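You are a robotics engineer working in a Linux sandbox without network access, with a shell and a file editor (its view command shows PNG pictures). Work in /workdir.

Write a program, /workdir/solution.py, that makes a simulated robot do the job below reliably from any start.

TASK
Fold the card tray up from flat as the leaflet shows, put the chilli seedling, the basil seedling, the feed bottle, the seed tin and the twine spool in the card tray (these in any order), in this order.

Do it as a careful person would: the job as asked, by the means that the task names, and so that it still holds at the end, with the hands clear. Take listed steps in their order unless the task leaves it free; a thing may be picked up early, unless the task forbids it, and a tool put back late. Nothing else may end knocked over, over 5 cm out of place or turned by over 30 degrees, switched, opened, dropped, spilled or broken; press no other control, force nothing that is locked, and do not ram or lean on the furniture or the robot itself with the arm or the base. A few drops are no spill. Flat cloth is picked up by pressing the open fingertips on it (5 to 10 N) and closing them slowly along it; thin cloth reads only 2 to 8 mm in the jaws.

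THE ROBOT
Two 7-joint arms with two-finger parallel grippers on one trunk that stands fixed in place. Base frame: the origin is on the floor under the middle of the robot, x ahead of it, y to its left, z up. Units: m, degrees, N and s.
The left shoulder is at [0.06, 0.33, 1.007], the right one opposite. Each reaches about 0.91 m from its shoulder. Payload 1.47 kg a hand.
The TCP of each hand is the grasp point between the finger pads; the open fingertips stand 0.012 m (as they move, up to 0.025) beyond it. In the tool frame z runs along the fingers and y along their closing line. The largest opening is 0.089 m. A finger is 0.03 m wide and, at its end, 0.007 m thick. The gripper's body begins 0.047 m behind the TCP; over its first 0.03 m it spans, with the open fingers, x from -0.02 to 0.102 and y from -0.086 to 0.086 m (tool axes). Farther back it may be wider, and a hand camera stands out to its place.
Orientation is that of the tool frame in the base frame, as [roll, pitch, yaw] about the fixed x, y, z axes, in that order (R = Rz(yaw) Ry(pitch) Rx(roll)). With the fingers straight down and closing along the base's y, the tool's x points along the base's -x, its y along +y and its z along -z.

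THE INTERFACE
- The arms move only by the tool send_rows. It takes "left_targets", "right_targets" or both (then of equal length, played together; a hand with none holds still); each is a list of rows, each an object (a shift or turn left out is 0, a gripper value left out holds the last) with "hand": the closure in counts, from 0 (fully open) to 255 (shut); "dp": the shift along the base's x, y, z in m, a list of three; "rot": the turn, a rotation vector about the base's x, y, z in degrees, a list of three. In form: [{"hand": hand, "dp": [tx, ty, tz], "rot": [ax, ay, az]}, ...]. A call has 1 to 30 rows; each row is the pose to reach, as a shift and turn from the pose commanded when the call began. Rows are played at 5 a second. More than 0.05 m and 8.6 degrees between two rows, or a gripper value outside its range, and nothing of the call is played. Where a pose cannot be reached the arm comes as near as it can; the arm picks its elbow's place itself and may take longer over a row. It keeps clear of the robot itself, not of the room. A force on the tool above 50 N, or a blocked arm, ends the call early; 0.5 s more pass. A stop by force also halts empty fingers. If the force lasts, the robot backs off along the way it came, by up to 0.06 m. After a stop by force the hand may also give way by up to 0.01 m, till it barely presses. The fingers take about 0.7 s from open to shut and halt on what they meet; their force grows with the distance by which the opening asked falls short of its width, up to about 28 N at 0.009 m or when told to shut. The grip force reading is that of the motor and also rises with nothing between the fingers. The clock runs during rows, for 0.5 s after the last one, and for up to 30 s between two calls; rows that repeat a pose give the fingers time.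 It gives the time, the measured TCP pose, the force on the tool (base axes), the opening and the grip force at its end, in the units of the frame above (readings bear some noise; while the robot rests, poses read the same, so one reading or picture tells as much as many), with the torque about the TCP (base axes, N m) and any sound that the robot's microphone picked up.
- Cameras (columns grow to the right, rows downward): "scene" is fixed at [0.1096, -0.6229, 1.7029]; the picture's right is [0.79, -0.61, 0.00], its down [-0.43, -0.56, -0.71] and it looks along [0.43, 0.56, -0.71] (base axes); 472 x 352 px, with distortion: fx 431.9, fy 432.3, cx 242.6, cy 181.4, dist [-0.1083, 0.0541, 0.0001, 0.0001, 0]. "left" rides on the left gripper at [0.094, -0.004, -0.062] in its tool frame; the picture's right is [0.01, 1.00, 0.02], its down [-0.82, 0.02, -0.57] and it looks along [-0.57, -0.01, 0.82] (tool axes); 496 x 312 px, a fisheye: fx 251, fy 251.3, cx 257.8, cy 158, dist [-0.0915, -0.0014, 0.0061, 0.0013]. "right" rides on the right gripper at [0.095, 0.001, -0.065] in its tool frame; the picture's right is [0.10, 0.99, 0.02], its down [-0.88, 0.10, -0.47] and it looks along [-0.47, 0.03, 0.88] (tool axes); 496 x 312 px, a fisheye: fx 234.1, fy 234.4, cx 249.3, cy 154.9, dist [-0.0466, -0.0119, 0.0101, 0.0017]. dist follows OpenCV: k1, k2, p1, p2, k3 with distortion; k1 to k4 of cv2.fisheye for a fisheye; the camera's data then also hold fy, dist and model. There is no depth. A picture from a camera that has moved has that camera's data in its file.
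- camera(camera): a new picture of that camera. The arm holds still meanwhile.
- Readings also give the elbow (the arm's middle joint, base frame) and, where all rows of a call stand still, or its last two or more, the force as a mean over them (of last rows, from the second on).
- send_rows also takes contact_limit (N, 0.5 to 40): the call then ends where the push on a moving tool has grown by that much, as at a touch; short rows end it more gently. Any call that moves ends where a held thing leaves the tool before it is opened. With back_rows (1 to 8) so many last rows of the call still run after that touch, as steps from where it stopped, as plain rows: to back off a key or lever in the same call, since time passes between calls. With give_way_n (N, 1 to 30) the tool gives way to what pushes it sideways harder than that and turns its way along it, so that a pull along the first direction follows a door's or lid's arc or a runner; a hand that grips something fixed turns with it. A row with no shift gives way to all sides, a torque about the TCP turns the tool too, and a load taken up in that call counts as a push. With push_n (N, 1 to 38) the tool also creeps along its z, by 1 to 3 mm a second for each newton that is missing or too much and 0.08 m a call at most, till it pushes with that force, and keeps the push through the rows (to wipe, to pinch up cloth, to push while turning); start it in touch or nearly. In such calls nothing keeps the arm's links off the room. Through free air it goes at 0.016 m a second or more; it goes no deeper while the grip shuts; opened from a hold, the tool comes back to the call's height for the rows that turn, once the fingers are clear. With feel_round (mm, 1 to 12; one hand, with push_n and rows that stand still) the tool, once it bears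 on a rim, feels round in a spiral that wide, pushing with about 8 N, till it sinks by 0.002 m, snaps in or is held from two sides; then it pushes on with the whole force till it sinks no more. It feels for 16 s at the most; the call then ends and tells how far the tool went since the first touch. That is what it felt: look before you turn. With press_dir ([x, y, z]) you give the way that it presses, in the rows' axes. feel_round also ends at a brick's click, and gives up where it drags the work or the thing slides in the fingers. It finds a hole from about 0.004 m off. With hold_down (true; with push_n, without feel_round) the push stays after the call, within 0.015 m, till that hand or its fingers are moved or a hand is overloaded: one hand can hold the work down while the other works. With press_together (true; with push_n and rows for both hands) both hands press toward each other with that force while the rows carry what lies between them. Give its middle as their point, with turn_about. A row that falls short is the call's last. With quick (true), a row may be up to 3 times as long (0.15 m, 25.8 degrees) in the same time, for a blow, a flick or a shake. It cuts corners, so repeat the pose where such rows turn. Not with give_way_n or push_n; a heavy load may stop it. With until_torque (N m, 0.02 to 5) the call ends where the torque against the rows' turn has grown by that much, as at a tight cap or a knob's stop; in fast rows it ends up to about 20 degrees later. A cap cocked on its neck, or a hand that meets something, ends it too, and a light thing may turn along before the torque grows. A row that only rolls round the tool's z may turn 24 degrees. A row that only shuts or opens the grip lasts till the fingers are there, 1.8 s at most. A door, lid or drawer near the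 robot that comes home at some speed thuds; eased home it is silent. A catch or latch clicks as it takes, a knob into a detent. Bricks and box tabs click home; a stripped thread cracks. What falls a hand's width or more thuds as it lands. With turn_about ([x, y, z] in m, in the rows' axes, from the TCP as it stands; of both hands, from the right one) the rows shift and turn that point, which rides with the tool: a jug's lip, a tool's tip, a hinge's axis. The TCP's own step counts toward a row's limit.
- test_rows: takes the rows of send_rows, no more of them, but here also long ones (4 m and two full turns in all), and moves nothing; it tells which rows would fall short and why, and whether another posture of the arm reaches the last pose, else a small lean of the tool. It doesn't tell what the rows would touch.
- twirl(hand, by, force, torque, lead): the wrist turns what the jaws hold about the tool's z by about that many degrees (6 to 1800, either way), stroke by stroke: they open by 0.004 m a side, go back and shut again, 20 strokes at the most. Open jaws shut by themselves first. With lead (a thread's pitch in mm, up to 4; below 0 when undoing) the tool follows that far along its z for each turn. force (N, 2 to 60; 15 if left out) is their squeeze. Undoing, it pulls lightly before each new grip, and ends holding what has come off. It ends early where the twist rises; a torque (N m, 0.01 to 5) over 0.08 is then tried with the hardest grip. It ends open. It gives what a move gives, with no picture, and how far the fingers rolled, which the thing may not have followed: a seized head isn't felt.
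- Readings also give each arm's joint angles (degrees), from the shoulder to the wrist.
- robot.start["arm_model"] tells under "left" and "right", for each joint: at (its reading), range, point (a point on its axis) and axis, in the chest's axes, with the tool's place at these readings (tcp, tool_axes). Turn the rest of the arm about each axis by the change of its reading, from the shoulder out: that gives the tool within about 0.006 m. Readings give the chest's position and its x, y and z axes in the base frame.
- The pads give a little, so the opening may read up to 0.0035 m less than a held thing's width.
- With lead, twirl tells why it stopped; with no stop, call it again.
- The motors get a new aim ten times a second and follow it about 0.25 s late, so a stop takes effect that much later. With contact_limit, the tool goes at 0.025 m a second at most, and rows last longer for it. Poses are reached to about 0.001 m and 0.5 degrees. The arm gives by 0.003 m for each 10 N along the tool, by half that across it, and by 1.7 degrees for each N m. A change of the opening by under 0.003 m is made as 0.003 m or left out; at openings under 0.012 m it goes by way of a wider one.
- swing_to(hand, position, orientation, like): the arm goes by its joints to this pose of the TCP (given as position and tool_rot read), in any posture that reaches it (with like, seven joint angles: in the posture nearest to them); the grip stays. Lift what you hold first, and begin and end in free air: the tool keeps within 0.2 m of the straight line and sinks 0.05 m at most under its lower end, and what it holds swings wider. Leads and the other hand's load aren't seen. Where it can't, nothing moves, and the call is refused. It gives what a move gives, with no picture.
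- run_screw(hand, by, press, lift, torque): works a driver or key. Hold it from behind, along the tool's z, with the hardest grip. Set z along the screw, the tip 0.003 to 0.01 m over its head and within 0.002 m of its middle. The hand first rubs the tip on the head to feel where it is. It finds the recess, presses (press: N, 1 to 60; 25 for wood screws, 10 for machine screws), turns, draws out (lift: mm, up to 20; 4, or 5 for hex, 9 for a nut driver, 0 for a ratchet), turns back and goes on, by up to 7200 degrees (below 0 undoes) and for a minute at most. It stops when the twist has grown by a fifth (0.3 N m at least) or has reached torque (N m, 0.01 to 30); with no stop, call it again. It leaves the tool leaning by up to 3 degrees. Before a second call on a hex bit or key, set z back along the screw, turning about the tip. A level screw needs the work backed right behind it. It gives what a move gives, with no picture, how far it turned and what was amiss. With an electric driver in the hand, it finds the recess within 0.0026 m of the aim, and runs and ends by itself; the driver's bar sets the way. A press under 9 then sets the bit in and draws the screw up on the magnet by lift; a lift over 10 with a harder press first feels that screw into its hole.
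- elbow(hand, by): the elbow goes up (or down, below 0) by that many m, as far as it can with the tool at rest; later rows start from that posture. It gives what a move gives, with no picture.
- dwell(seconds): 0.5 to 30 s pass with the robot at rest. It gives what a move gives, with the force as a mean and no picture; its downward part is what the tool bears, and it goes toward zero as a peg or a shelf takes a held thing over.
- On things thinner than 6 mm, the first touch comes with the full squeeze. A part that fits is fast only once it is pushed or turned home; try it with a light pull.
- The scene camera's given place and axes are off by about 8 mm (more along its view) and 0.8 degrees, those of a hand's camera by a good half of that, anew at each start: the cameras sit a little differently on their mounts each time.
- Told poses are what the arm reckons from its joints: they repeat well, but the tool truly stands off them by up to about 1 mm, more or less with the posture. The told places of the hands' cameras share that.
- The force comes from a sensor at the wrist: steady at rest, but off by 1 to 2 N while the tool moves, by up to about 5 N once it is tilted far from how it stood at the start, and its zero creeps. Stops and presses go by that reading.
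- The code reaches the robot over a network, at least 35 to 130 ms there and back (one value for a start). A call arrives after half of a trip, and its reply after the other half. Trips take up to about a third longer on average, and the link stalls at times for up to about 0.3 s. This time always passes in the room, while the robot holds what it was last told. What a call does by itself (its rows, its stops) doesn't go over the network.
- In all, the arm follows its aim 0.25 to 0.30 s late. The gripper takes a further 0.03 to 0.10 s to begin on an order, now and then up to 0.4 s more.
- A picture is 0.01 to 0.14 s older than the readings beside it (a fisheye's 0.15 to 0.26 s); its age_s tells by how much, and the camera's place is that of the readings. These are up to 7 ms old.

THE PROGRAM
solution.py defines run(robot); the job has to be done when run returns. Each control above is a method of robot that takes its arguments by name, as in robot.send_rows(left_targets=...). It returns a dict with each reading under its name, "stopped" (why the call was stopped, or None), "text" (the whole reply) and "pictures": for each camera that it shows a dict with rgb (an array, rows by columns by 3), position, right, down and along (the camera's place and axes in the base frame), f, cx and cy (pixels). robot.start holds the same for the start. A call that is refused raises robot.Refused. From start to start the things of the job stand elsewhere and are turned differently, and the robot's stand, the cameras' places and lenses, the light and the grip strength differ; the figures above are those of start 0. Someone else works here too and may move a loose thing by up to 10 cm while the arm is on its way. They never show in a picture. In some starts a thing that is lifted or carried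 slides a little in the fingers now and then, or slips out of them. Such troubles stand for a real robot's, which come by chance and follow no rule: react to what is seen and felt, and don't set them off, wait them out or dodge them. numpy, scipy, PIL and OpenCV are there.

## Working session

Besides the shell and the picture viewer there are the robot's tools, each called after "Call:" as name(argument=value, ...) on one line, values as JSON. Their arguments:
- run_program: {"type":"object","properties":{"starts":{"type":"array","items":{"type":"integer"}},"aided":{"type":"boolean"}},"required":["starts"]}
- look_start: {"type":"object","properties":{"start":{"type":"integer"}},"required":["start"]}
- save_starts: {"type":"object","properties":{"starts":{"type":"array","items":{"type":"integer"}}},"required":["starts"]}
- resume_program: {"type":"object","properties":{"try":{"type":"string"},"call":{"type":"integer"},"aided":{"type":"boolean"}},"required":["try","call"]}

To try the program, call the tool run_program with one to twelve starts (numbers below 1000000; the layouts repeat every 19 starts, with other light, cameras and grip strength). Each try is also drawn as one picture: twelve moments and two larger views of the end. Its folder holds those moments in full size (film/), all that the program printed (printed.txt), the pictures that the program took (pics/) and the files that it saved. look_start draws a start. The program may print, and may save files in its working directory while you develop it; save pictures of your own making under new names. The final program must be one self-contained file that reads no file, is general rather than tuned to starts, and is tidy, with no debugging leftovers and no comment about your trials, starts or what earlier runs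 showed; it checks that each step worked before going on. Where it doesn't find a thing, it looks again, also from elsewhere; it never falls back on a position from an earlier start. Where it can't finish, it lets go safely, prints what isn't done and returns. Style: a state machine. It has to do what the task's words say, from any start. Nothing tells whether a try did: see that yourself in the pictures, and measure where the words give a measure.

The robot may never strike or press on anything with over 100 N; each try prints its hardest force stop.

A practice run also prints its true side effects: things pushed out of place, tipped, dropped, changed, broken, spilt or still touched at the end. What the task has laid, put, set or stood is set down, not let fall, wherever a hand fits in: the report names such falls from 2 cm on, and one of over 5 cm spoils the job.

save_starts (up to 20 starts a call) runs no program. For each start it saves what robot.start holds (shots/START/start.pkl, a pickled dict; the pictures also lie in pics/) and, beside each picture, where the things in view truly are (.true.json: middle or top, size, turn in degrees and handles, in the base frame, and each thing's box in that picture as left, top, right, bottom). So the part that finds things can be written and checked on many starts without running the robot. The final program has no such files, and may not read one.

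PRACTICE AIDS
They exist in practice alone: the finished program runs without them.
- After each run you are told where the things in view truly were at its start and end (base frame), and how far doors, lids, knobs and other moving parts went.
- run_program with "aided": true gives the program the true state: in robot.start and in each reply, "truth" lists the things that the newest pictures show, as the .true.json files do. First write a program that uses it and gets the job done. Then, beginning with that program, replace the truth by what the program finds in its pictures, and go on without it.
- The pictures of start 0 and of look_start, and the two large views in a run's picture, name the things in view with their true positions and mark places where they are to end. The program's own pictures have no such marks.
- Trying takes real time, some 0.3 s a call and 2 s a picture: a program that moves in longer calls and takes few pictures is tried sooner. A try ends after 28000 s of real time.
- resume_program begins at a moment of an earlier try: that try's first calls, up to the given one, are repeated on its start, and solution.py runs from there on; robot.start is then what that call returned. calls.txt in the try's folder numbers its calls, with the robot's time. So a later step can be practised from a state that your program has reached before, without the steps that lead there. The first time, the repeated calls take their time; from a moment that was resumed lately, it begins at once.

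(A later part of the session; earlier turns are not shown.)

```bash
cd /workdir && cat src/70_job.py; cat dev/j.py dev/x5.py dev/mk dev/sv dev/t31.py dev/t32.py
```

```text
# ---------------------------------------------------------------- the state machine

# Working places for the tray's middle: how far behind the mat's front edge, and how far from the nearest thing.
WALLS_PLACE, RIGHT_END_PLACE, PACKING_PLACE = (0.14, 0.28), (0.11, 0.355), (0.1, 0.195)


class State(enum.Enum):
    FIND_BLANK = "finding the blank"
    MEASURE = "measuring the blank"
    FIND_TRAY = "finding the tray again"
    FIND_THINGS = "finding the things"
    SLIDE = "sliding the tray into reach"
    SWIVEL = "turning the tray square"
    HOLD = "holding the tray down"
    LIFT_WALL = "lifting a long wall"
    CREASE_WALL = "creasing a long wall"
    FOLD_EAR = "folding an ear in"
    SQUARE_WALL = "setting a long wall upright"
    LIFT_FLAP = "lifting an inner wall"
    RAISE_END = "raising an end wall"
    ROLL_END = "rolling an inner wall in"
    LOCK_END = "pressing the tabs home"
    PICK = "picking a thing up"
    PUT = "putting a thing in the tray"
    DONE = "done"


# These come again for one step after another, so their tries are counted afresh for each.
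PREPARATIONS = (State.FIND_TRAY, State.SLIDE, State.SWIVEL, State.HOLD)
MOST_TRIES = 6


def end_shapes(end, outers, bends):
    """Crease angles of an end, from its outer wall's angle and the whole bend of the two creases beyond."""
    return [{("outer", end): outer, ("top", end): min(bend, 10 + bend / 2, 88), ("inner", end): bend - min(bend, 10 + bend / 2, 88)}
            for outer in outers for bend in bends]


class Job:
    """Each state is a method that does one step, looks at what came of it and returns the next state with its arguments."""

    def __init__(self, robot):
        self.rig, self.tray = Rig(robot), Tray(table=0.74)
        self.eyes, self.folder = Eyes(self.rig), Folder(self.rig, self.tray)
        self.packer = Packer(self.rig, self.eyes, self.tray)
        self.mat_edge, self.mat_yaw, self.nearest_thing = None, 0.0, 0.0
        self.locked, self.place, self.flap_lifted = set(), None, False
        self.things, self.placed, self.in_hand = [], [], None
        self.visits, self.mishaps = collections.Counter(), (Trouble, robot.Refused)

    def run(self, step=(State.FIND_BLANK,)):
        while step[0] is not State.DONE and self.visits[step] < MOST_TRIES:
            if step[0] not in PREPARATIONS:
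                self.visits = collections.Counter({key: n for key, n in self.visits.items() if key[0] not in PREPARATIONS})
            self.visits[step] += 1
            try:
                step = getattr(self, step[0].name.lower())(*step[1:])
            except self.mishaps as trouble:
                print(f"While {step[0].value}: {trouble}")
                step = self.recover(step)
        self.finish(step[0])

    def recover(self, step):
        """Get the hands out of the way and choose the state that looks afresh."""
        self.hands_clear()
        if step[0] in (State.FIND_BLANK, State.MEASURE):
            return (State.FIND_BLANK,)
        if step[0] in (State.FIND_THINGS, State.PICK):
            return State.FIND_THINGS, len(self.placed)
        return (State.FIND_TRAY,)

    def hands_clear(self):
        """Let go of any card and draw both hands back, the one that holds the tray down last."""
        for arm in sorted((self.rig.left, self.rig.right), key=lambda arm: arm.force()[2]):
            with contextlib.suppress(*self.mishaps):
                if arm.read("width") > arm.opening + 0.0015 and not arm.carrying:
                    arm.go(width=arm.read("width") + 0.02)
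                self.folder.stand_back(arm.end)

    def finish(self, state):
        if self.rig.right.carrying:
            with contextlib.suppress(*self.mishaps):
                self.packer.put_back(self.in_hand, self.things)
        self.hands_clear()
        if state is State.DONE:
            print("The tray is folded and all five things stand in it.")
            return
        print(f"Gave up while {state.value}.")
        if len(self.locked) < 2:
            print("Not done: the tray is not fully folded.")
        for kind in KINDS:
            missing = kind.count - sum(thing.kind is kind for thing in self.packed())
            if missing:
                print(f"Not done: {missing} x {kind.name} not seen standing in the tray.")

    # ---- what comes next

    def rolled(self, end):
        return self.tray["outer", end] > 78 and self.tray["top", end] + self.tray["inner", end] > 150

    def ajar(self, end):
        return bool(self.tray["outer", end] > 15 and not self.rolled(end))

    def next_fold(self):
        """The first step of the leaflet that the tray still lacks."""
        tray = self.tray
        for side in BOTH:
            if max(tray["ear", side, end] for end in BOTH) < 45 and tray["wall", side] < 66:
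                return State.LIFT_WALL if tray["wall", side] < 24 else State.CREASE_WALL, side
        for end, side in itertools.product((1, -1), BOTH):
            if tray["ear", side, end] < 70:
                return State.FOLD_EAR, side, end
        end = 1 if -1 in self.locked else -1
        if self.rolled(end):
            return State.LOCK_END, end
        for side in BOTH:
            if self.visits[State.SQUARE_WALL, side, end] < self.visits[State.ROLL_END, end] + (end < 0):
                return State.SQUARE_WALL, side, end
        if self.ajar(end):
            return State.ROLL_END, end
        return State.RAISE_END if self.flap_lifted else State.LIFT_FLAP, end

    def next_step(self):
        """The next fold or pick, or first what it needs: the tray in the right place and a hand holding it."""
        if len(self.locked) == 2:
            return self.misplaced(PACKING_PLACE) or (State.PUT if self.rig.right.carrying else State.FIND_THINGS, len(self.placed))
        step = self.next_fold()
        if step[0] is State.LOCK_END:
            return self.misplaced(self.place_for(step)) or step
        holder, side = (-1, step[1]) if step[0] in (State.LIFT_WALL, State.CREASE_WALL) else (-step[-1], 0)
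        return self.misplaced(self.place_for(step)) or (step if self.folder.holds(holder, side) else (State.HOLD, holder, side))

    def place_for(self, step):
        """The right end needs more room while it lies flat. It is finished there if the right arm reaches it."""
        if step in ((State.LIFT_FLAP, -1), (State.RAISE_END, -1)):
            return RIGHT_END_PLACE
        in_reach = self.rig.right.model.reaches(self.tray.at(0, 0.02 - self.tray["length"] / 2), upright(0), 0.03)
        return self.place if self.place and in_reach and step[0] in (State.ROLL_END, State.LOCK_END) else WALLS_PLACE

    def way_to(self, place):
        """The shift that brings the right hand's hold on the tray to where it belongs at a working place."""
        depth, gap = place
        ahead, left, _ = turn(Z, self.mat_yaw).T
        goal = self.mat_edge + depth * ahead + (self.nearest_thing + gap) * left
        goal += ahead * np.clip(0.43 - goal[0], 0, 0.175 - depth)
        return (goal - self.folder.hold_place() * left - self.tray.at(0, -self.folder.hold_place())) * [1, 1, 0]

    def misplaced(self, place):
        """The step that the tray needs to lie at a working place; once it has been there, it may drift a little."""
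        tray, settled = self.tray, place == self.place
        if np.linalg.norm(self.way_to(place)) > (0.028 if settled else 0.014 + 0.003 * self.visits[State.SLIDE, place]):
            return State.SLIDE, place
        askew = 14 if settled or tray["wall", -1] > 10 else 5 + 1.5 * self.visits[State.SWIVEL,]
        if abs(tray["yaw"] - self.mat_yaw) > askew and tray["outer", 1] + tray["top", 1] < 10:
            return (State.SWIVEL,)
        self.place = place
        return None

    def inside(self, thing):
        return (np.abs(self.tray.local(thing.top)[:2]) < self.tray.measures()[:2]).all()

    def packed(self):
        return [thing for thing in self.things if self.inside(thing)]

    def waiting(self):
        """The things still to pack. One that fell into the tray is taken up again and set down, if the hand fits."""
        def fell(thing):
            return (all(apart(thing.top, other.top) > 0.02 for other in self.where_placed())
                    and self.packer.grasp(thing, self.things)[0] > -0.003)

        return [thing for thing in self.things if not self.inside(thing) or fell(thing)]

    # ---- looking

    def observe(self, end, azimuth, offset=0.12):
        """Look at the tray from over one end, and bring its place and the creases there up to date."""
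        tray, before = self.tray, dict(self.tray.values)
        lowest = 60 if self.visits[State.SQUARE_WALL, 1, -1] else 0
        choices = [[{("wall", side): a} for a in range(lowest, 121, 3)] for side in BOTH]
        if end not in self.locked:
            if self.visits[State.LIFT_FLAP, end]:
                choices.append(end_shapes(end, range(0, 71, 10), (0, 6, 11, 16, 22, 30, 45, 60))
                               + end_shapes(end, range(0, 91, 10), range(80, 181, 20)))
            choices += [[{("ear", side, end): a} for a in range(-60, 151, 5)]
                        for side in BOTH if tray["outer", end] < 20 and tray["wall", side] > 60]
        for retry, (azimuth, height) in enumerate(((azimuth, 0.18), (20, 0.25), (70, 0.3))):
            whole = retry or not offset
            view = self.eyes.look(self.rig.arm(end), tray.at(0, end * offset), self.mat_yaw + end * azimuth, height)
            if whole:
                search_tray(view, tray, 0.14, range(-30, 31, 5))
            for reaches in ((10, 5), (4, 3)):
                fit_tray([view], tray, self.unknowns(end, whole), reaches=reaches)
                for shapes in choices:
                    choose_shape([view], tray, shapes)
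                if self.ajar(end) and not whole:
                    tray["y"] = before["y"]
            if fit_tray([view], tray, self.unknowns(end, whole), reaches=(8,) * self.ajar(end) + (4, 3)) > 0.7:
                return
            tray.values.update(before)
        raise Trouble("the tray does not look as it should")

    def unknowns(self, end, whole):
        """What a view from over an end can tell. An end wall that stands ajar hides where the floor ends."""
        creases = tuple((crease, each) for each in BOTH if self.ajar(each) for crease in ("outer", "top", "inner"))
        return (PLACE if whole or not self.ajar(end) else ("x", "yaw")) + creases

    def find_blank(self):
        tray, left = self.tray, self.rig.left
        if self.visits[State.FIND_BLANK,] == 1:
            left.swing(np.array([0.45, 0.28, 1.04]), upright(90))
            self.rig.right.swing(np.array([0.42, -0.25, 1.0]), upright(-90))
        for x, y, azimuth in ((0.45, 0.22, 90), (0.55, 0.2, 0), (0.45, 0.05, 60), (0.45, 0.38, 30)):
            tray.values.update(Tray(tray["z"]).values, x=x + 0.05, y=y)
            view = self.eyes.look(left, np.array([x, y, tray["z"]]), azimuth, 0.3)
            if (search_tray(view, tray, 0.3, range(-84, 91, 6), (0.95, 1.05)) > 0.25
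                    and fit_tray([view], tray, PLACE + SIZE, [view.mount], (14, 8, 4, 3)) > 0.7):
                return (State.MEASURE,)
            view.mount[:] = 0
        raise Trouble("the blank is not to be seen")

    def measure(self):
        """Feel the table's height, then fit the blank's size and both cameras' mounts to views from all round."""
        tray, views = self.tray, []
        tray["z"] = self.folder.land(self.rig.left, tray.at(), upright(45), tolerance=0.025)
        for end in (1, -1):
            self.folder.stand_back(-end)
            looks = [(0.1, -80, 0.2), (0.08, 0, 0.15), (0.1, 90, 0.18)] + [(-0.03, 90, 0.3), (0, 0, 0.28)] * (end > 0)
            views += [self.eyes.look(self.rig.arm(end), tray.at() + end * y * Y, end * azimuth, height)
                      for y, azimuth, height in looks]
        if fit_tray(views, tray, PLACE + SIZE, list(self.eyes.mounts.values()), (18, 12, 8, 4, 3)) < 0.85:
            raise Trouble("the views of the blank do not agree")
        self.mat_edge, self.mat_yaw = find_mat(views[3:5], tray)
        return State.FIND_THINGS, None

    def find_tray(self):
        self.hands_clear()
        for end in (1, -1)[:1 if self.locked else 2]:
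            self.observe(end, 0, offset=0.06 * (end not in self.locked))
            self.folder.stand_back(end)
        return self.next_step()

    def look_round(self, centre):
        ahead = turn(Z, self.mat_yaw)[:, 0]
        return [self.eyes.look(self.rig.right, centre + x * ahead, self.mat_yaw + azimuth, 0.21)
                for x, azimuth in ((0.05, -90), (0, 0), (-0.05, 90))]

    def where_placed(self):
        return [thing._replace(top=self.tray.at(*thing.top)) for thing in self.placed]

    def find_things(self, count):
        """See that what was set into the tray stands there, and look for the rest."""
        ahead, left, _ = turn(Z, self.mat_yaw).T
        self.folder.stand_back(1)
        beside = self.mat_edge + 0.18 * ahead - 0.28 * left
        if not self.visits[State.PICK, 0]:
            self.things = []
        else:
            views = self.look_round(self.tray.at())
            if fit_tray(views, self.tray, PLACE, reaches=(10, 6)) < 0.7 and self.visits[State.FIND_THINGS, count] % 2:
                return (State.FIND_TRAY,)
            self.things = distinct([thing for thing in self.where_placed() if stands_in_tray(views, self.tray, thing)]
                                   + find_things(views, self.tray.at(), 0.16))
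        for shift in (0, 0.12 * left, -0.12 * left, 0.12 * ahead):
            if len(self.things) < 5:
                self.things = distinct(self.things + find_things(self.look_round(beside + shift), beside + shift, 0.24))
        if not self.waiting():
            if len(self.things) < 5:
                raise Trouble("not all five things are to be seen")
            return (State.DONE,)
        if len(self.locked) == 2:
            return State.PICK, len(self.placed)
        self.nearest_thing = max((thing.top - self.mat_edge) @ left for thing in self.things)
        return self.next_step()

    # ---- laying the tray out

    def slide(self, place):
        self.place = None
        self.folder.stand_back(-1)
        self.folder.slide(self.way_to(place))
        self.observe(1, 20, offset=0)
        return self.next_step()

    def swivel(self):
        self.folder.stand_back(1)
        self.folder.swivel(self.mat_yaw - self.tray["yaw"])
        self.folder.stand_back(-1)
        self.observe(1, 20, offset=0)
        return self.next_step()

    def hold(self, end, side):
        if abs(self.tray.local(self.rig.arm(-end).tip())[1]) < 0.1:
            self.folder.stand_back(-end)
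        self.folder.hold(end, side)
        self.observe(-end, 90)
        return self.next_step()

    # ---- folding

    def lift_wall(self, side):
        self.folder.lift_wall(side, 14 if self.visits[State.LIFT_WALL, side] % 2 else 15.5)
        self.tray["wall", side] = 36
        self.observe(1, 90)
        return self.next_step()

    def crease_wall(self, side):
        self.folder.crease_wall(side, 160, 5 * self.visits[State.CREASE_WALL, side])
        self.tray.values.update({("wall", side): 81, ("ear", side, -1): -35, ("ear", side, 1): -35})
        self.observe(1, 90)
        return self.next_step()

    def fold_ear(self, side, end):
        self.folder.crease_ear(side, end, self.visits[State.FOLD_EAR, side, end])
        self.tray["ear", side, end] = 90
        self.observe(end, 90)
        return self.next_step()

    def square_wall(self, side, end):
        self.folder.square_wall(side, end)
        self.tray["wall", side] = 90
        self.observe(end, 0, offset=0.14)
        return self.next_step()

    def lift_flap(self, end):
        self.flap_lifted = self.folder.lift_flap(end, 9 + self.visits[State.LIFT_FLAP, end])
        self.tray["top", end] = 16 * self.flap_lifted
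        self.observe(end, 0, offset=0.14)
        return self.next_step()

    def raise_end(self, end):
        self.flap_lifted = False
        self.folder.raise_end(end)
        self.tray["outer", end] = 40
        self.observe(end, 0, offset=0.14)
        return self.next_step()

    def roll_end(self, end):
        self.rig.clicks = 0
        self.folder.roll_end(end, recrease=self.visits[State.ROLL_END, end] % 2)
        self.tray.values.update(end_shapes(end, [90], [180])[0])
        self.observe(end, 0, offset=0.14)
        return self.next_step()

    def lock_end(self, end):
        """An end is locked once both tabs have clicked. Without that it is pinched and pressed several times more."""
        tries = self.visits[State.LOCK_END, end]
        self.folder.lock_end(end, pinch=tries > 1)
        self.observe(end, 0, offset=0.14)
        if self.rolled(end) and tries + 2 * self.rig.clicks >= 4:
            if self.rig.clicks < 2:
                print(f"The {self.rig.arm(end).hand} end looks closed, but not both of its tabs were heard to click.")
            self.tray.values.update(end_shapes(end, [90], [180])[0])
            self.locked.add(end)
        return self.next_step()

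    # ---- packing

    def watch_tray(self):
        self.eyes.point(self.rig.left, self.tray.at(0, 0.24), self.tray["yaw"] + 90, 0.26)

    def pick(self, count):
        thing = max(self.waiting(), key=lambda thing: min(self.packer.grasp(thing, self.things)[0], 0.004) - 0.006 * (thing.kind is BOTTLE))
        self.in_hand = thing
        self.watch_tray()
        self.packer.pick(thing, self.things)
        self.things = [other for other in self.things if other is not thing]
        return State.PUT, count

    def put(self, count):
        """Carry the thing over a free place, see that the tray is still under it, and set it down."""
        tray, thing = self.tray, self.in_hand
        tip, rot = self.packer.free_place(thing.kind, self.packed() + self.where_placed() * (len(self.things) < 4))
        self.packer.carry(thing.kind, tip, rot)
        if self.visits[State.PUT, count] % 2:  # every other try comes straight from a full view of the tray
            self.watch_tray()
            seen = copy.deepcopy(tray)
            if fit_tray([self.eyes.snap(self.rig.left)], seen, PLACE, reaches=(5,)) < 0.7 or apart(seen.at(), tray.at()) > 0.008:
                return (State.FIND_TRAY,)
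        self.packer.set_down(thing.kind, tip)
        self.placed.append(thing._replace(top=tray.local(tip + thing.top - self.packer.grip_point(thing)), match=1))
        return State.FIND_THINGS, count + 1


def run(robot):
    Job(robot).run()
ITEMS=('chilli seedling','basil seedling','feed bottle','seed tin','twine spool')
def truekey(k):
    S={-1:'front',1:'back'}; E={-1:'right',1:'left'}
    if k[0]=='wall': return 'card tray %s wall'%S[k[1]]
    if k[0]=='ear': return 'card tray %s %s ear'%(E[k[2]],S[k[1]])
    return 'card tray %s %s'%(E[k[1]],{'outer':'outer wall','top':'wall top','inner':'inner wall'}[k[0]])
_last={}
def summary(j,name):
    t=j.tray; T=TR.get('card tray'); out=[]
    if name in('find_things','pick','put'):
        if name=='find_things':
            for th in j.things:
                e=min([apart(th.top,TR[n]['centre']) for n in ITEMS if n in TR and th.kind.name in n],default=0)
                out.append('%s%.2f%s'%(th.kind.name[-3:],th.match,'/e%.0f'%(e*1e3) if e>0.0025 else ''))
        if name=='pick' and j.in_hand: out.append('%s w%.4f %.1fN'%(j.in_hand[0].name,j.rig.right.read('width'),j.rig.right.read('finger_force')))
        return ' '.join(out)
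    if T: out.append('e%.1f,%.1f,%.1f'%(*((t.at()[:2]-T['centre'][:2])*1e3),t['yaw']-T['yaw']-90))
    if name=='measure': out.append('LWh %s %s mat %s %.0f'%(np.array([t[k] for k in SIZE]),T and T['size'][:2],j.mat_edge,j.mat_yaw))
    if name in('slide','swivel'): out.append('at %s %.0f'%(t.at()[:2],t['yaw']))
    for k,a in t.values.items():
        if isinstance(k,tuple):
            tv=TR.get(truekey(k),{}).get('now'); p=_last.get(k,(0,0))
            if abs(a-p[0])>4 or (tv is not None and abs(tv-(p[1] or 0))>6):
                out.append('%s=%.0f%s'%(''.join(w[0] for w in truekey(k).split()[2:]),a,'' if tv is None or abs(tv-a)<5 else '(%.0f)'%tv)); _last[k]=(a,tv)
    return ' '.join(out)+' s%.2f'%_share[0]
_share=[0]; _fit=fit_tray
def fit_tray(*a,**k):
    _share[0]=_fit(*a,**k); return _share[0]
def _wrap(name):
    f=getattr(Job,name)
    def g(self,*a):
        n0=NC[0]
        pickle.dump(dict(step=(name,a),tray={k:float(v) for k,v in self.tray.values.items()},mounts={k:v.tolist() for k,v in self.eyes.mounts.items()},
            mat=(None if self.mat_edge is None else self.mat_edge.tolist(),float(self.mat_yaw),float(self.nearest_thing)),locked=self.locked,place=self.place,flap=bool(self.flap_lifted),
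            visits={(k[0].name,)+k[1:]:v for k,v in self.visits.items() if k[0] is not State.FIND_TRAY},placed=[(KINDS.index(t.kind),t.top.tolist(),float(t.radius)) for t in self.placed]),open('j%03d.pkl'%n0,'wb'))
        try: return f(self,*a)
        finally: log('[%d] %.0fs %s%s %s'%(n0,self.rig.reply['clock'],name,re.sub(r'<State.(\w+):.*>|[ ]',r'\1',str(a)),summary(self,name)))
    setattr(Job,name,g)
for _s in State:
    if _s is not State.DONE: _wrap(_s.name.lower())
def run(robot):
    try:
        if 'SAVED' not in globals():
            _note(robot.start); return Job(robot).run()
        n,S=SAVED; g=devrig(robot,n); j=Job(robot)
        for a,b in((j.rig.left,g.left),(j.rig.right,g.right)): a.aim,a.crept=b.aim,b.crept
        j.tray.values.update(S['tray']); j.locked=S['locked']; j.mat_edge,j.mat_yaw,j.nearest_thing=np.array(S['mat'][0]),*S['mat'][1:]
        for h in HANDS: j.eyes.mounts[h][:]=S['mounts'][h]
        j.place=S.get('place'); j.flap_lifted=S.get('flap'); j.visits.update({(State[k[0]],)+k[1:]:v for k,v in S.get('visits',{}).items()}); j.placed=[Thing(KINDS[k],np.array(p),r,1) for k,p,r in S.get('placed',[])]
        step=(State[S['step'][0].upper()],*S['step'][1]); j.visits[step]=max(0,j.visits[step]-1)
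        if 'trial' in globals(): return trial(j)
        j.run((State[S['step'][0].upper()],*S['step'][1]))
    except Exception: log(traceback.format_exc())
def run(robot):
  try:
    _note(robot.start); j=Job(robot); j.visits[State.FIND_BLANK,]=1
    j.find_blank(); j.measure(); j.find_things(None); P=j.packer; arm=j.rig.right
    rng=np.random.default_rng(int(abs(j.tray['x'])*1e6)); ahead, left, _ = turn(Z, j.mat_yaw).T
    beside=j.mat_edge+0.18*ahead-0.28*left; rec=[]
    spots=[beside+0.2*left-0.07*ahead,beside+0.2*left+0.06*ahead,beside+0.1*left,beside-0.07*ahead-0.03*left,beside+0.04*ahead-0.03*left]
    rest=list(j.things)
    before=NC[0]-7
    for spot in spots:
        th=max(rest,key=lambda t:min(P.grasp(t,rest)[0],0.002)+rng.random()*0.003)
        try: P.pick(th,rest)
        except Trouble as e: log(e); rest=[t for t in rest if t is not th]; continue
        rest=[t for t in rest if t is not th]
        rot=upright(rng.uniform(-90,90)); arm.go(spot+0.125*Z,leaning(rot,-rot[:,0],12)); arm.go(spot+0.075*Z,leaning(rot,-rot[:,0],-20 if 0 else 70)); arm.carrying=False; arm.go(width=0.07)
        n0=NC[0]; j.look_round(beside)
        names=[n for n in ITEMS if th.kind.name in n]; name=min(names,key=lambda n:apart(TR[n]['centre'],spot)); log(name,TR[name])
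        n1=NC[0]; c=np.r_[TR[name]['centre'][:2],j.tray['z']]; j.look_round(c)
        rec.append(dict(kind=KINDS.index(th.kind),top=th.top,radius=th.radius,name=name,before=before,after=n0,close=n1,truth=TR[name],z=j.tray['z'],beside=beside)); before=n0
        pickle.dump(rec,open('rec.pkl','wb'))
  except Exception: log(traceback.format_exc())
#!/bin/bash
cd /workdir; cat src/[0-8]*.py dev/dbg.py "$@" > solution.py; python3 -m py_compile solution.py
#!/usr/bin/env python3
import sys,pickle
S=pickle.load(open('/workdir/runs/%s/j%03d.pkl'%(sys.argv[1],int(sys.argv[2])),'rb'))
open('/workdir/dev/saved.py','w').write('SAVED=%r\n'%((int(sys.argv[2]),S),)); print(S['step'])
from t14 import *
def cases(pat='066'):
    for d in sorted(glob.glob('/workdir/runs/%s_*'%pat)):
        if not glob.glob(d+'/rec.pkl'): continue
        run=d.split('/')[-1]; M=mounts(run); P=pics(run)
        for r in pickle.load(open(d+'/rec.pkl','rb')):
            for k in('before','after','close'): r[k]=[load(run,n,M) for n in [n for n in P if n>r[k]][:3]]
            r['kind']=KINDS[r['kind']]; r['run']=run; yield r
def crop(v,c,im=None,k=2,R=45):
    p=v.project(np.array(c)); im=cv2.resize(v.rgb.astype('u1'),None,fx=k,fy=k,interpolation=cv2.INTER_CUBIC) if im is None else im
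    return cv2.getRectSubPix(im,(2*R*k,2*R*k),(float(round(p[0]*k))+.5,float(round(p[1]*k))+.5))
if __name__=='__main__':
    C=sorted(cases(),key=lambda r:r['name']); mont([crop(v,r['truth']['centre']) for r in C for v in r['close'][:3]],9)
from t31 import *
def draw(v,th,k=2):
    im=cv2.resize(v.rgb.astype('u1'),None,fx=k,fy=k,interpolation=cv2.INTER_CUBIC); along=upright(th.heading)[:,0]
    across, angles = unit(np.cross(along, v.eye() - th.top)), np.linspace(0, 180, 7)[:, None]
    rim = cosd(angles) * across + sind(angles) * np.cross(across, along)
    for first,last,radius in SIDES[th.kind][1]:
        loop = th.top - th.kind.height / 2 * along + np.vstack([first * along + radius * rim, last * along + radius * rim[::-1]])
        cv2.polylines(im,[np.round(((v.project(loop)+.5)*k-.5)*16).astype('i4')],True,(0,0,255),1,cv2.LINE_AA,4)
    return im
def colour(views,th):
    along=upright(th.heading)[:,0]; g=level_grid(th.top+(SIDES[th.kind][1][0][1]/2-th.kind.height/2)*along,0.009,FINE_STEP)
    c=np.concatenate([((sample(v.logs,v.project(g))-v.exposure)@TINTS).reshape(-1,3) for v in views]); return np.median(c,0).round(2),c.std(0).round(2)
if __name__=='__main__':
  ims=[]
  for r in sorted(cases(sys.argv[1]),key=lambda r:r['name']):
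    k=r['kind']; c=np.r_[r['truth']['centre'][:2],r['z']]; t0=time.time()
    F=find_lying(r['after'],k,r['beside'],0.24); dt=time.time()-t0
    th=match_lying(r['close'],k,c,range(0,360,5))
    print(r['run'],r['name'][:6],r['truth'].get('tilt'),'far %.2f other %.2f %.0fs'%(max([t.match for t in F if apart(t.top,c)<0.03],default=0),max([t.match for t in F if apart(t.top,c)>0.05],default=0),dt),'close %.2f flip %.2f e%.0f'%(th.match,match_lying(r['close'],k,c,range(th.heading+45,th.heading+316,5)).match,apart(th.top,c)*1e3),*colour(r['close'],th))
    ims.append(crop(r['close'][1],r['truth']['centre'],draw(r['close'][1],th)))
  mont(ims,9)
```

```bash
cd /workdir && sed -n 45,135p src/30_view.py; cat src/20_tray.py; cat dev/dbg.py
```

```text
        angle = np.minimum(np.arctan2(off, seen[..., 2]), 1.5)
        if c.get("model") == "fisheye":
            radius = angle * np.polyval([*k[::-1], 1], angle ** 2)
        else:
            radius = np.minimum(np.tan(angle), 1.3)
            radius = radius * np.polyval([k[4], k[1], k[0], 1], radius ** 2)
        return seen[..., :2] * (radius / off)[..., None] * [c["f"], c["fy"]] + [c["cx"], c["cy"]]

    def draw(self, shapes):
        """The pixels that some flat outlines cover."""
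        return np.minimum(self.paint(shapes), 1)

    def paint(self, shapes):
        """For each pixel, the number of the last outline that covers it."""
        numbers = np.zeros(self.shape, np.uint8)
        for number, corners in enumerate(shapes, 1):
            points = np.concatenate(np.linspace(corners, np.roll(corners, -1, 0), 6, endpoint=False, axis=1))
            cv2.fillPoly(numbers, [np.round(self.project(points) * 16).astype(np.int32)], number, shift=4)
        return numbers

    def hide(self, corners):
        """Leave out the pixels behind a box."""
        if ((corners - self.eye()) @ self.axes()[2]).max() > 0:
            hull = cv2.convexHull(np.round(self.project(corners)).astype(np.int32))
            cv2.fillConvexPoly(self.clear, hull, 0)
            cv2.polylines(self.clear, [hull], True, 0, 12)

    def card(self, tray):
        """The pixels that show the tray."""
        return (self.draw(tray.faces(self.eye())) & self.clear) > 0

    def card_warmth(self, tray):
        """The warmth that the card has in this picture."""
        warmth = (self.logs[..., 0] - self.logs[..., 2])[self.card(tray)]
        return np.percentile(warmth, 55) if len(warmth) > 300 else CARD_WARMTH


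def sample(image, pixels):
    pixels = pixels.astype(np.float32)
    return cv2.remap(image.astype(np.float32, copy=False), pixels[..., 0], pixels[..., 1], cv2.INTER_LINEAR)


def level_grid(centre, reach, step):
    """Points of a level square: rows along x, columns along y."""
    offsets = np.arange(-round(reach / step), round(reach / step) + 1) * step
    return centre + offsets[:, None, None] * X + offsets[None, :, None] * Y


def cast(points, eye, height):
    """Where an eye sees points against a level plane."""
    return eye + (points - eye) * ((height - eye[2]) / (points[:, 2] - eye[2]))[:, None]


def search_tray(view, tray, reach, turns, scales=(1.0,)):
    """Move the tray to where its outline suits the warm colours in a view best; gives the match, up to 1."""
    half = round(0.3 / MAP_STEP)
    grid = level_grid(tray.at(), reach + half * MAP_STEP, MAP_STEP)
    pixels, eye = view.project(grid), view.eye()
    clear = (sample(view.clear, pixels) > 0.99).astype(np.float32)
    logs = sample(view.logs, pixels)
    if clear.sum() < 1000:
        return 0.0
    logs -= np.median(logs[clear > 0], axis=0)
    warm = (logs[..., 0] - logs[..., 2] + 0.5 * np.minimum(logs[..., 1] + 0.3, 0)).clip(-0.6, 0.6) * clear
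    start, best = dict(tray.values), (0.0, {})

    def summed(image, template):
        return cv2.matchTemplate(image, template, cv2.TM_CCORR)

    for by, scale in itertools.product(turns, scales):
        trial = {"yaw": start["yaw"] + by, **{key: start[key] * scale for key in SIZE}}
        tray.values.update(trial)
        inside = np.zeros((2 * half + 1, 2 * half + 1), np.float32)
        for face in tray.faces(eye):
            cells = (cast(face, eye, tray["z"]) - tray.at())[:, 1::-1] / MAP_STEP + half
            cv2.fillPoly(inside, [cells.round().astype(np.int32)], 1)
        around = cv2.dilate(inside, np.ones((11, 11))) - inside
        inside -= 0.9 * cv2.erode(inside, np.ones((11, 11)))
        n_in, n_out = summed(clear, inside) + 1, summed(clear, around) + 1
        mean_in, mean_out = summed(warm, inside) / n_in, summed(warm, around) / n_out
        spread = np.sqrt(np.maximum(summed(warm ** 2, inside) / n_in - mean_in ** 2, 0))
        match = (mean_in - mean_out - spread) / CARD_WARMTH * np.minimum(1, np.minimum(n_in, n_out) / (0.35 * around.sum()))
        row, column = np.unravel_index(match.argmax(), match.shape)
        if match[row, column] > best[0]:
            best = match[row, column], dict(zip("xy", grid[row + half, column + half]), **trial)
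    tray.values.update({**start, **best[1]})
    return best[0]


def find_edges(view, tray, reach):
    """Where the card ends near the tray's outline, within some pixels.
# ---------------------------------------------------------------- the tray

BOTH = (-1, 1)
CARD = 0.003
TOP_STRIP = 0.007
PLACE = ("x", "y", "yaw")
SIZE = ("length", "width", "height")


class Tray:
    """The tray's place, size and crease angles.

    Its x runs from the front wall (side -1) to the back wall (side 1), its y from the right end (-1)
    to the left end (1), its z up from the table.
    """

    def __init__(self, table):
        self.values = dict(x=0.5, y=0.2, z=table, yaw=0.0, length=0.22, width=0.135, height=0.055)
        self.values.update({(crease, i): 0.0 for crease in ("wall", "outer", "top", "inner") for i in BOTH})
        self.values.update({("ear", side, end): 0.0 for side in BOTH for end in BOTH})

    def __getitem__(self, key):
        return self.values[key]

    def __setitem__(self, key, value):
        self.values[key] = value

    def axes(self):
        c, s = cosd(self["yaw"]), sind(self["yaw"])
        return np.array([[c, s, 0], [-s, c, 0], [0, 0, 1]])

    def at(self, x=0.0, y=0.0, z=0.0):
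        return np.array([self["x"], self["y"], self["z"]]) + np.array([x, y, z]) @ self.axes()

    def local(self, point):
        return self.axes() @ (point - self.at())

    def measures(self):
        """Half the floor's width, half its length, and the walls' height."""
        return self["width"] / 2, self["length"] / 2, self["height"]

    def panels(self):
        """Each panel's outline halfway through the card, and its normal."""
        w, l, h = self.measures()
        plain = [(np.zeros(3), X, Y, [(-w, -l), (w, -l), (w, l), (-w, l)])]
        for side in BOTH:
            root, up = side * w * X, side * cosd(self["wall", side]) * X + sind(self["wall", side]) * Z
            inward, hinge, ear = np.cross(up, side * Y), l - CARD, 0.935 * w
            plain.append((root, Y, up, [(-hinge, 0), (hinge, 0), (hinge, h), (-hinge, h)]))
            for end in BOTH:
                along = end * cosd(self["ear", side, end]) * Y + sind(self["ear", side, end]) * inward
                outline = [(0, 0.003), (ear, 0.003), (ear, 0.64 * h), (0.62 * ear, h - 0.0047), (0, h - 0.0018)]
                plain.append((root + end * hinge * Y, along, up, outline))
        for end in BOTH:
            root, angle = end * l * Y, 0
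            for crease, run, near, far in (("outer", h, w + 0.001, w + 0.001), ("top", TOP_STRIP, w - 0.0026, w - 0.0026),
                                           ("inner", h - 0.0015, w - 0.0026, w - 0.0056)):
                angle += self[crease, end]
                along = end * cosd(angle) * Y + sind(angle) * Z
                plain.append((root, X, along, [(-near, 0), (near, 0), (far, run), (-far, run)]))
                root = root + run * along
        axes, origin = self.axes(), self.at(z=CARD / 2)
        return [(origin + (root + np.array(outline) @ [a, b]) @ axes, np.cross(a, b) @ axes)
                for root, a, b, outline in plain]

    def faces(self, eye):
        """The panels' outlines as an eye sees them: the near face, with the cut edge on top of a raised panel."""
        faces = []
        for outline, normal in self.panels():
            raised = np.minimum((outline[:, 2:] - outline[:, 2].min()) / 0.05, 1)
            faces.append(outline + normal * math.copysign(CARD / 2, normal @ (eye - outline[0])) * (1 - 1.7 * raised ** 2))
        return faces


ARM= {'arm_model': {'left': {'at': [50.56, -14.46, -23.06, 117.54, -5.78, 75.85, -150.41], 'range': [[-175.0, 175.0], [-116.0, 118.0], [-175.0, 175.0], [-3.0, 181.0], [-175.0, 175.0], [-95.0, 178.0], [-175.0, 175.0]], 'point': [[0.06, 0.33, 0.0], [0.06, 0.33, 0.0], [0.0135, 0.3865, 0.2837], [0.0591, 0.3635, 0.2958], [0.3682, 0.1971, 0.287], [0.3682, 0.1971, 0.287], [0.4344, 0.1595, 0.1901]], 'axis': [[0.0, 0.0, -1.0], [0.7723, 0.6353, 0.0], [0.1587, -0.1929, -0.9683], [0.4696, 0.8774, -0.0978], [-0.8435, 0.4786, 0.2439], [0.4935, 0.8698, -0.0002], [-0.0004, 0.0004, 1.0]], 'slides': [False, False, False, False, False, False, False], 'tcp': [0.4344, 0.1595, 0.0403], 'tool_axes': [[-1.0, -0.0003, -0.0004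], [-0.0003, 1.0, -0.0004], [0.0004, -0.0004, -1.0]]}, 'right': {'at': [-30.99, 8.5, -9.66, 104.61, 1.54, 67.05, 138.81], 'range': [[-175.0, 175.0], [-116.0, 118.0], [-175.0, 175.0], [-3.0, 181.0], [-175.0, 175.0], [-95.0, 178.0], [-175.0, 175.0]], 'point': [[0.06, -0.33, 0.0], [0.06, -0.33, 0.0], [0.0971, -0.3523, 0.2898], [0.1365, -0.3862, 0.2821], [0.398, -0.612, 0.2197], [0.398, -0.612, 0.2197], [0.4552, -0.662, 0.1227]], 'axis': [[0.0, 0.0, 1.0], [0.5149, 0.8573, 0.0], [0.1267, -0.0761, 0.989], [0.6499, 0.7596, -0.0248], [0.6932, -0.6058, -0.3905], [0.658, 0.753, -0.0001], [-0.0005, 0.0003, -1.0]], 'slides': [False, False, False, False, False, False, False], 'tcp': [0.4551, -0.662, -0.0271], 'tool_axes': [[-1.0, -0.0008, 0.0005], [-0.0008, 1.0, 0.0003], [-0.0005, 0.0003, -1.0]]}}, 'chest position': [-0.0, -0.0002, 1.0071]}
import pickle, traceback
np.set_printoptions(precision=4,suppress=True,linewidth=200)
_log=open('log.txt','w'); _full=open('full.txt','w'); TR={}; NC=[0]
def log(*a):
    s=' '.join(str(x) for x in a)+'\n'; _log.write(s); _log.flush(); _full.write('## '+s)
print=log
def _note(rep):
    for t in rep.get('truth') or []: TR[t['name']]=t
def angles():
    return ' '.join('%s=%.0f'%(''.join(w[0] for w in n.split()[2:]),t['now']) for n,t in sorted(TR.items()) if abs(t.get('now',0))>1.5)
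def tinfo():
    t=TR.get('card tray',{}); return '%s %s %s t%s'%(angles(),t.get('centre'),t.get('yaw'),t.get('tilt'))
_call=Rig.call
def _dcall(self,control,**a):
    rep=_call(self,control,**a); _note(rep); NC[0]+=1
    extra=[l for l in rep['text'].split('\n') if not l.startswith(('left_','right_','left joints allow','right joints allow','chest','clock','stops so far'))]
    h='left' if 'left_targets' in a or a.get('hand')=='left' or a.get('camera')=='left' else 'right'
    r=self.reply
    _full.write('%d %s %s t=%s p%s F%s w%s g%s q%s | %s %s\n'%(NC[0],control,h,r['clock'],getattr(self,h).tip(),r[h+'_ft_force'],r[h+'_width'],r[h+'_finger_force'],np.round(r[h+'_joint angles']).astype(int),tinfo(),extra if control!='camera' else ''));_full.flush()
    if control=='camera':
        pickle.dump({'pic':rep['pictures'][a['camera']],'cam':a['camera'],'truth':rep.get('truth'),'reply':{k:v for k,v in r.items() if k!='pictures'}},open('p%03d.pkl'%NC[0],'wb'))
    elif extra and 'as much as was asked' not in extra[0]: log('  [%d]'%NC[0],h,[e[:220] for e in extra])
    return rep
Rig.call=_dcall
def st(arm,tag=''):
    log('[%d]'%NC[0],tag,arm.hand[0],arm.tip(),'F',arm.force(),'w',arm.read('width'),'|',tinfo())
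def devrig(robot,n0=0):
    NC[0]=n0
    if 'arm_model' not in robot.start: robot.start.update(ARM)
    if 'left_position' not in robot.start:
        robot.start.update(robot.dwell(seconds=0.5)); NC[0]+=1
    _note(robot.start); g=Rig(robot)
    for a in (g.left,g.right):
        if np.linalg.norm(a.force())>2: a.aim=(a.aim[0]-a.give(a.force()),a.aim[1]); a.crept=True
    return g
```

```bash
cd /workdir && python3 dev/t32.py 066; cat dev/t14.py; sed -n 1,60p src/50_fold.py
```

```text
066_start12 basil  90 far 0.29 other 0.22 9s close 0.51 flip 0.33 e1 [0.2  0.26 0.24] [0.15 0.03 0.02]
066_start2 basil  90 far 0.00 other 0.00 4s close 0.47 flip 0.33 e3 [0.44 0.15 0.14] [0.08 0.03 0.03]
066_start3 basil  90 far 0.00 other 0.00 5s close 0.64 flip 0.44 e1 [0.31 0.29 0.12] [0.11 0.03 0.02]
066_start12 chilli 90 far 0.00 other 0.24 9s close 0.45 flip 0.36 e0 [0.24 0.27 0.25] [0.09 0.04 0.02]
066_start2 chilli 90 far 0.56 other 0.00 5s close 0.54 flip 0.36 e3 [0.44 0.15 0.14] [0.23 0.04 0.03]
066_start12 feed b 90 far 0.54 other 0.00 11s close 0.54 flip 0.47 e0 [ 0.77 -0.    0.04] [0.19 0.04 0.08]
066_start2 feed b 90 far 0.25 other 0.25 11s close 0.60 flip 0.47 e3 [ 0.87 -0.04 -0.03] [0.17 0.01 0.02]
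066_start12 seed t 89 far 0.46 other 0.00 2s close 0.48 flip 0.36 e3 [-0.05  0.94 -0.37] [0.21 0.24 0.1 ]
066_start2 seed t 0 far 0.00 other 0.00 1s close 0.00 flip 0.00 e0 [ 0.5  -0.09 -0.03] [0.16 0.04 0.01]
import S
from S import *
def mounts(run):
    f=sorted(glob.glob('/workdir/runs/%s/j*.pkl'%run))[-1]; return {k:np.array(v) for k,v in pickle.load(open(f,'rb'))['mounts'].items()}
NAMES={'chilli seedling':SEEDLING,'basil seedling':SEEDLING,'feed bottle':BOTTLE,'seed tin':TIN,'twine spool':SPOOL}
if __name__=='__main__':
  for run,ns in (('036_start16',(453,456,459)),('036_start16',(409,412,415)),('036_start16',(316,319,322)),('033_start3',(481,484,487)),('033_start3',(390,393,396))):
    M=mounts(run); vs=[load(run,n,M) for n in ns]; T={}
    for v in vs: T.update(v.T)
    print(run,ns)
    for name,k in NAMES.items():
        if name not in T: continue
        t=T[name]; top=np.r_[t['centre'][:2],t['foot_top_z'][0]+k.top*t['size'][2]/k.height]
        g=level_grid(top,0.04,FINE_STEP); c=np.linalg.norm(g-top,axis=2)
        m=np.array([top_matches(vs,k,g+dz*Z,k.radius*np.linspace(.86,1.1,7)) for dz in(-.003,0,.003)])[...,c<0.005]
        cols=np.concatenate([((sample(v.logs,v.project(g))-v.exposure)@TINTS)[c<0.8*k.radius] for v in vs])
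        lk=np.exp(-0.5*(((cols-k.colour)/[0.35,0.22,0.2])**2).sum(1)).mean()*2.5
        print('  %-16s size %s m%.2f r%d like %.2f'%(name,t['size'],m.max(),m.max((0,2)).argmax(),lk),np.percentile(cols,[25,50,75],axis=0).T.round(2).tolist())
# ---------------------------------------------------------------- folding

class Folder:
    """The folding strokes. One hand presses the floor down while the other works."""

    def __init__(self, rig, tray):
        self.rig, self.tray = rig, tray

    def clearance(self):
        """A height for the fingertips above every panel."""
        tray = self.tray
        ajar = any(15 < tray["outer", end] < 78 for end in BOTH)
        return max(tray["z"] + (0.1 if ajar else 0.06), *(outline[:, 2].max() for outline, _ in tray.panels())) + 0.025

    def hold_place(self):
        """How far from the floor's middle, toward its own end, a hand holds."""
        return self.tray["length"] / 2 - 0.062

    def crosswise(self, end, lean):
        """The jaws closing across the tray, the camera and the wrist's lean toward an end."""
        return leaning(upright(self.tray["yaw"] + 90 * end), end * self.tray.axes()[1], lean)

    def stand_back(self, end):
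        place = np.array([0.42, 0.13 + 0.35 * end, self.tray["z"] + 0.2])
        if np.linalg.norm(self.rig.arm(end).tip() - place) > 0.01:
            self.rig.arm(end).travel(place, upright(90 * end), None, place[2])

    def land(self, arm, spot, rot, tolerance=0.004):
        """Bring the shut fingers down on flat card; gives the height of the table under it."""
        above = self.clearance() - self.tray["z"] if self.tray["wall", -1] > 10 else 0.03
        arm.travel(spot + min(above, 0.07) * Z, rot, 0, self.tray["z"] + 0.14)
        table = arm.touch_down(0.08) - FINGER_HALF_WIDTH * abs(rot[2, 0]) - CARD
        if abs(table - self.tray["z"]) > tolerance:
            raise Trouble(f"the {arm.hand} hand did not come down on flat card")
        return table

    def hold(self, end, side):
        """Press the floor down; with a side, stand back from that long wall and brace against a push on it."""
        arm, tray = self.rig.arm(end), self.tray
        self.land(arm, tray.at(-0.025 * side, end * self.hold_place()), self.crosswise(end, 13))
        arm.hold_down(35 if side else 28, 0.33 * side * tray.axes()[0])

    def holds(self, end, side):
        arm = self.rig.arm(end)
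        return arm.force()[2] > 12 and apart(arm.tip(), self.tray.at(-0.025 * side, end * self.hold_place())) < 0.016

    def slide(self, by):
        tray = self.tray
        self.land(self.rig.left, tray.at(), upright(45))
        self.rig.left.drag([1.1 * by], 12)
        tray["x"], tray["y"], _ = tray.at() + by

    def swivel(self, degrees):
        """Turn the tray about the right hand's fingers, by its flat left end."""
        tray = self.tray
        pivot, spot = tray.at(0, -self.hold_place()), tray.at(0, tray["length"] / 2 + 0.075)
        self.land(self.rig.right, pivot, leaning(upright(-90), -Y, 18))
        self.rig.right.hold_down(6)
        self.land(self.rig.left, spot, upright(90))
        self.rig.left.drag([turn(Z, a) @ (spot - pivot) + pivot - spot for a in np.linspace(0, 1.25 * degrees, 7)[1:]], 15)
```

```bash
cd /workdir && for f in $(grep -l "not in the jaws" runs/*/full.txt); do echo "== $f"; grep -n -B12 "not in the jaws" $f | grep -E "left the tool|not in the jaws" | cut -c1-260; done; ls runs | wc -l; grep -l "put(" runs/*/log.txt | wc -l
```

```text
== runs/057_start19000/full.txt
466:## While picking a thing up: the twine spool is not in the jaws
655:## While putting a thing in the tray: the seed tin is not in the jaws
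== runs/060_start323009/full.txt
498-456 send_rows right t=935.4 p[ 0.5096 -0.1909  0.8665] F[0.1, -0.4, 0.6] w0.032 g1.8 q[ 12   9  10 119 -15  58 122] | bw=89 fw=89 lbe=90 lfe=90 liw=91 low=90 lwt=88 rbe=90 rfe=90 riw=93 row=90 rwt=87 [0.506, 0.084, 0.745] -108.0 t0 ['heard: thud', 'stopped
499-##   [456] right ['heard: thud', 'stopped in row 1 (right hand): the held thing left the tool; the commanded pose is now the measured one']
507:## While picking a thing up: the seedling is not in the jaws
== runs/061_start304004/full.txt
647-600 send_rows right t=1144.6 p[ 0.5446 -0.0839  0.8619] F[0.5, 0.1, 0.3] w0.0313 g0.1 q[-18  18  49 118 -29  43  49] |  None None tNone ['stopped in row 6 (right hand): the held thing left the tool; the commanded pose is now the measured one']
648-##   [600] right ['stopped in row 6 (right hand): the held thing left the tool; the commanded pose is now the measured one']
655:## While picking a thing up: the feed bottle is not in the jaws
== runs/062_start684003/full.txt
694-642 send_rows right t=1228.9 p[ 0.4227 -0.1589  0.9346] F[-0.2, -0.7, -0.5] w0.0317 g0.0 q[ 26 -15   0 135  -1  57  86] |  None None tNone ['heard: thud', 'stopped in row 4 (right hand): the held thing left the tool; the commanded pose is now the measured 
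695-##   [642] right ['heard: thud', 'stopped in row 4 (right hand): the held thing left the tool; the commanded pose is now the measured one']
701:## While putting a thing in the tray: the feed bottle is not in the jaws
== runs/062_start722009/full.txt
540-497 send_rows right t=967.9 p[ 0.497  -0.0439  0.8683] F[0.4, 0.1, -0.6] w0.0364 g0.0 q[ 26   7   8 125  -9  37  25] |  None None tNone ['stopped in row 6 (right hand): the held thing left the tool; the commanded pose is now the measured one']
541-##   [497] right ['stopped in row 6 (right hand): the held thing left the tool; the commanded pose is now the measured one']
548:## While putting a thing in the tray: the seed tin is not in the jaws
133
49
```

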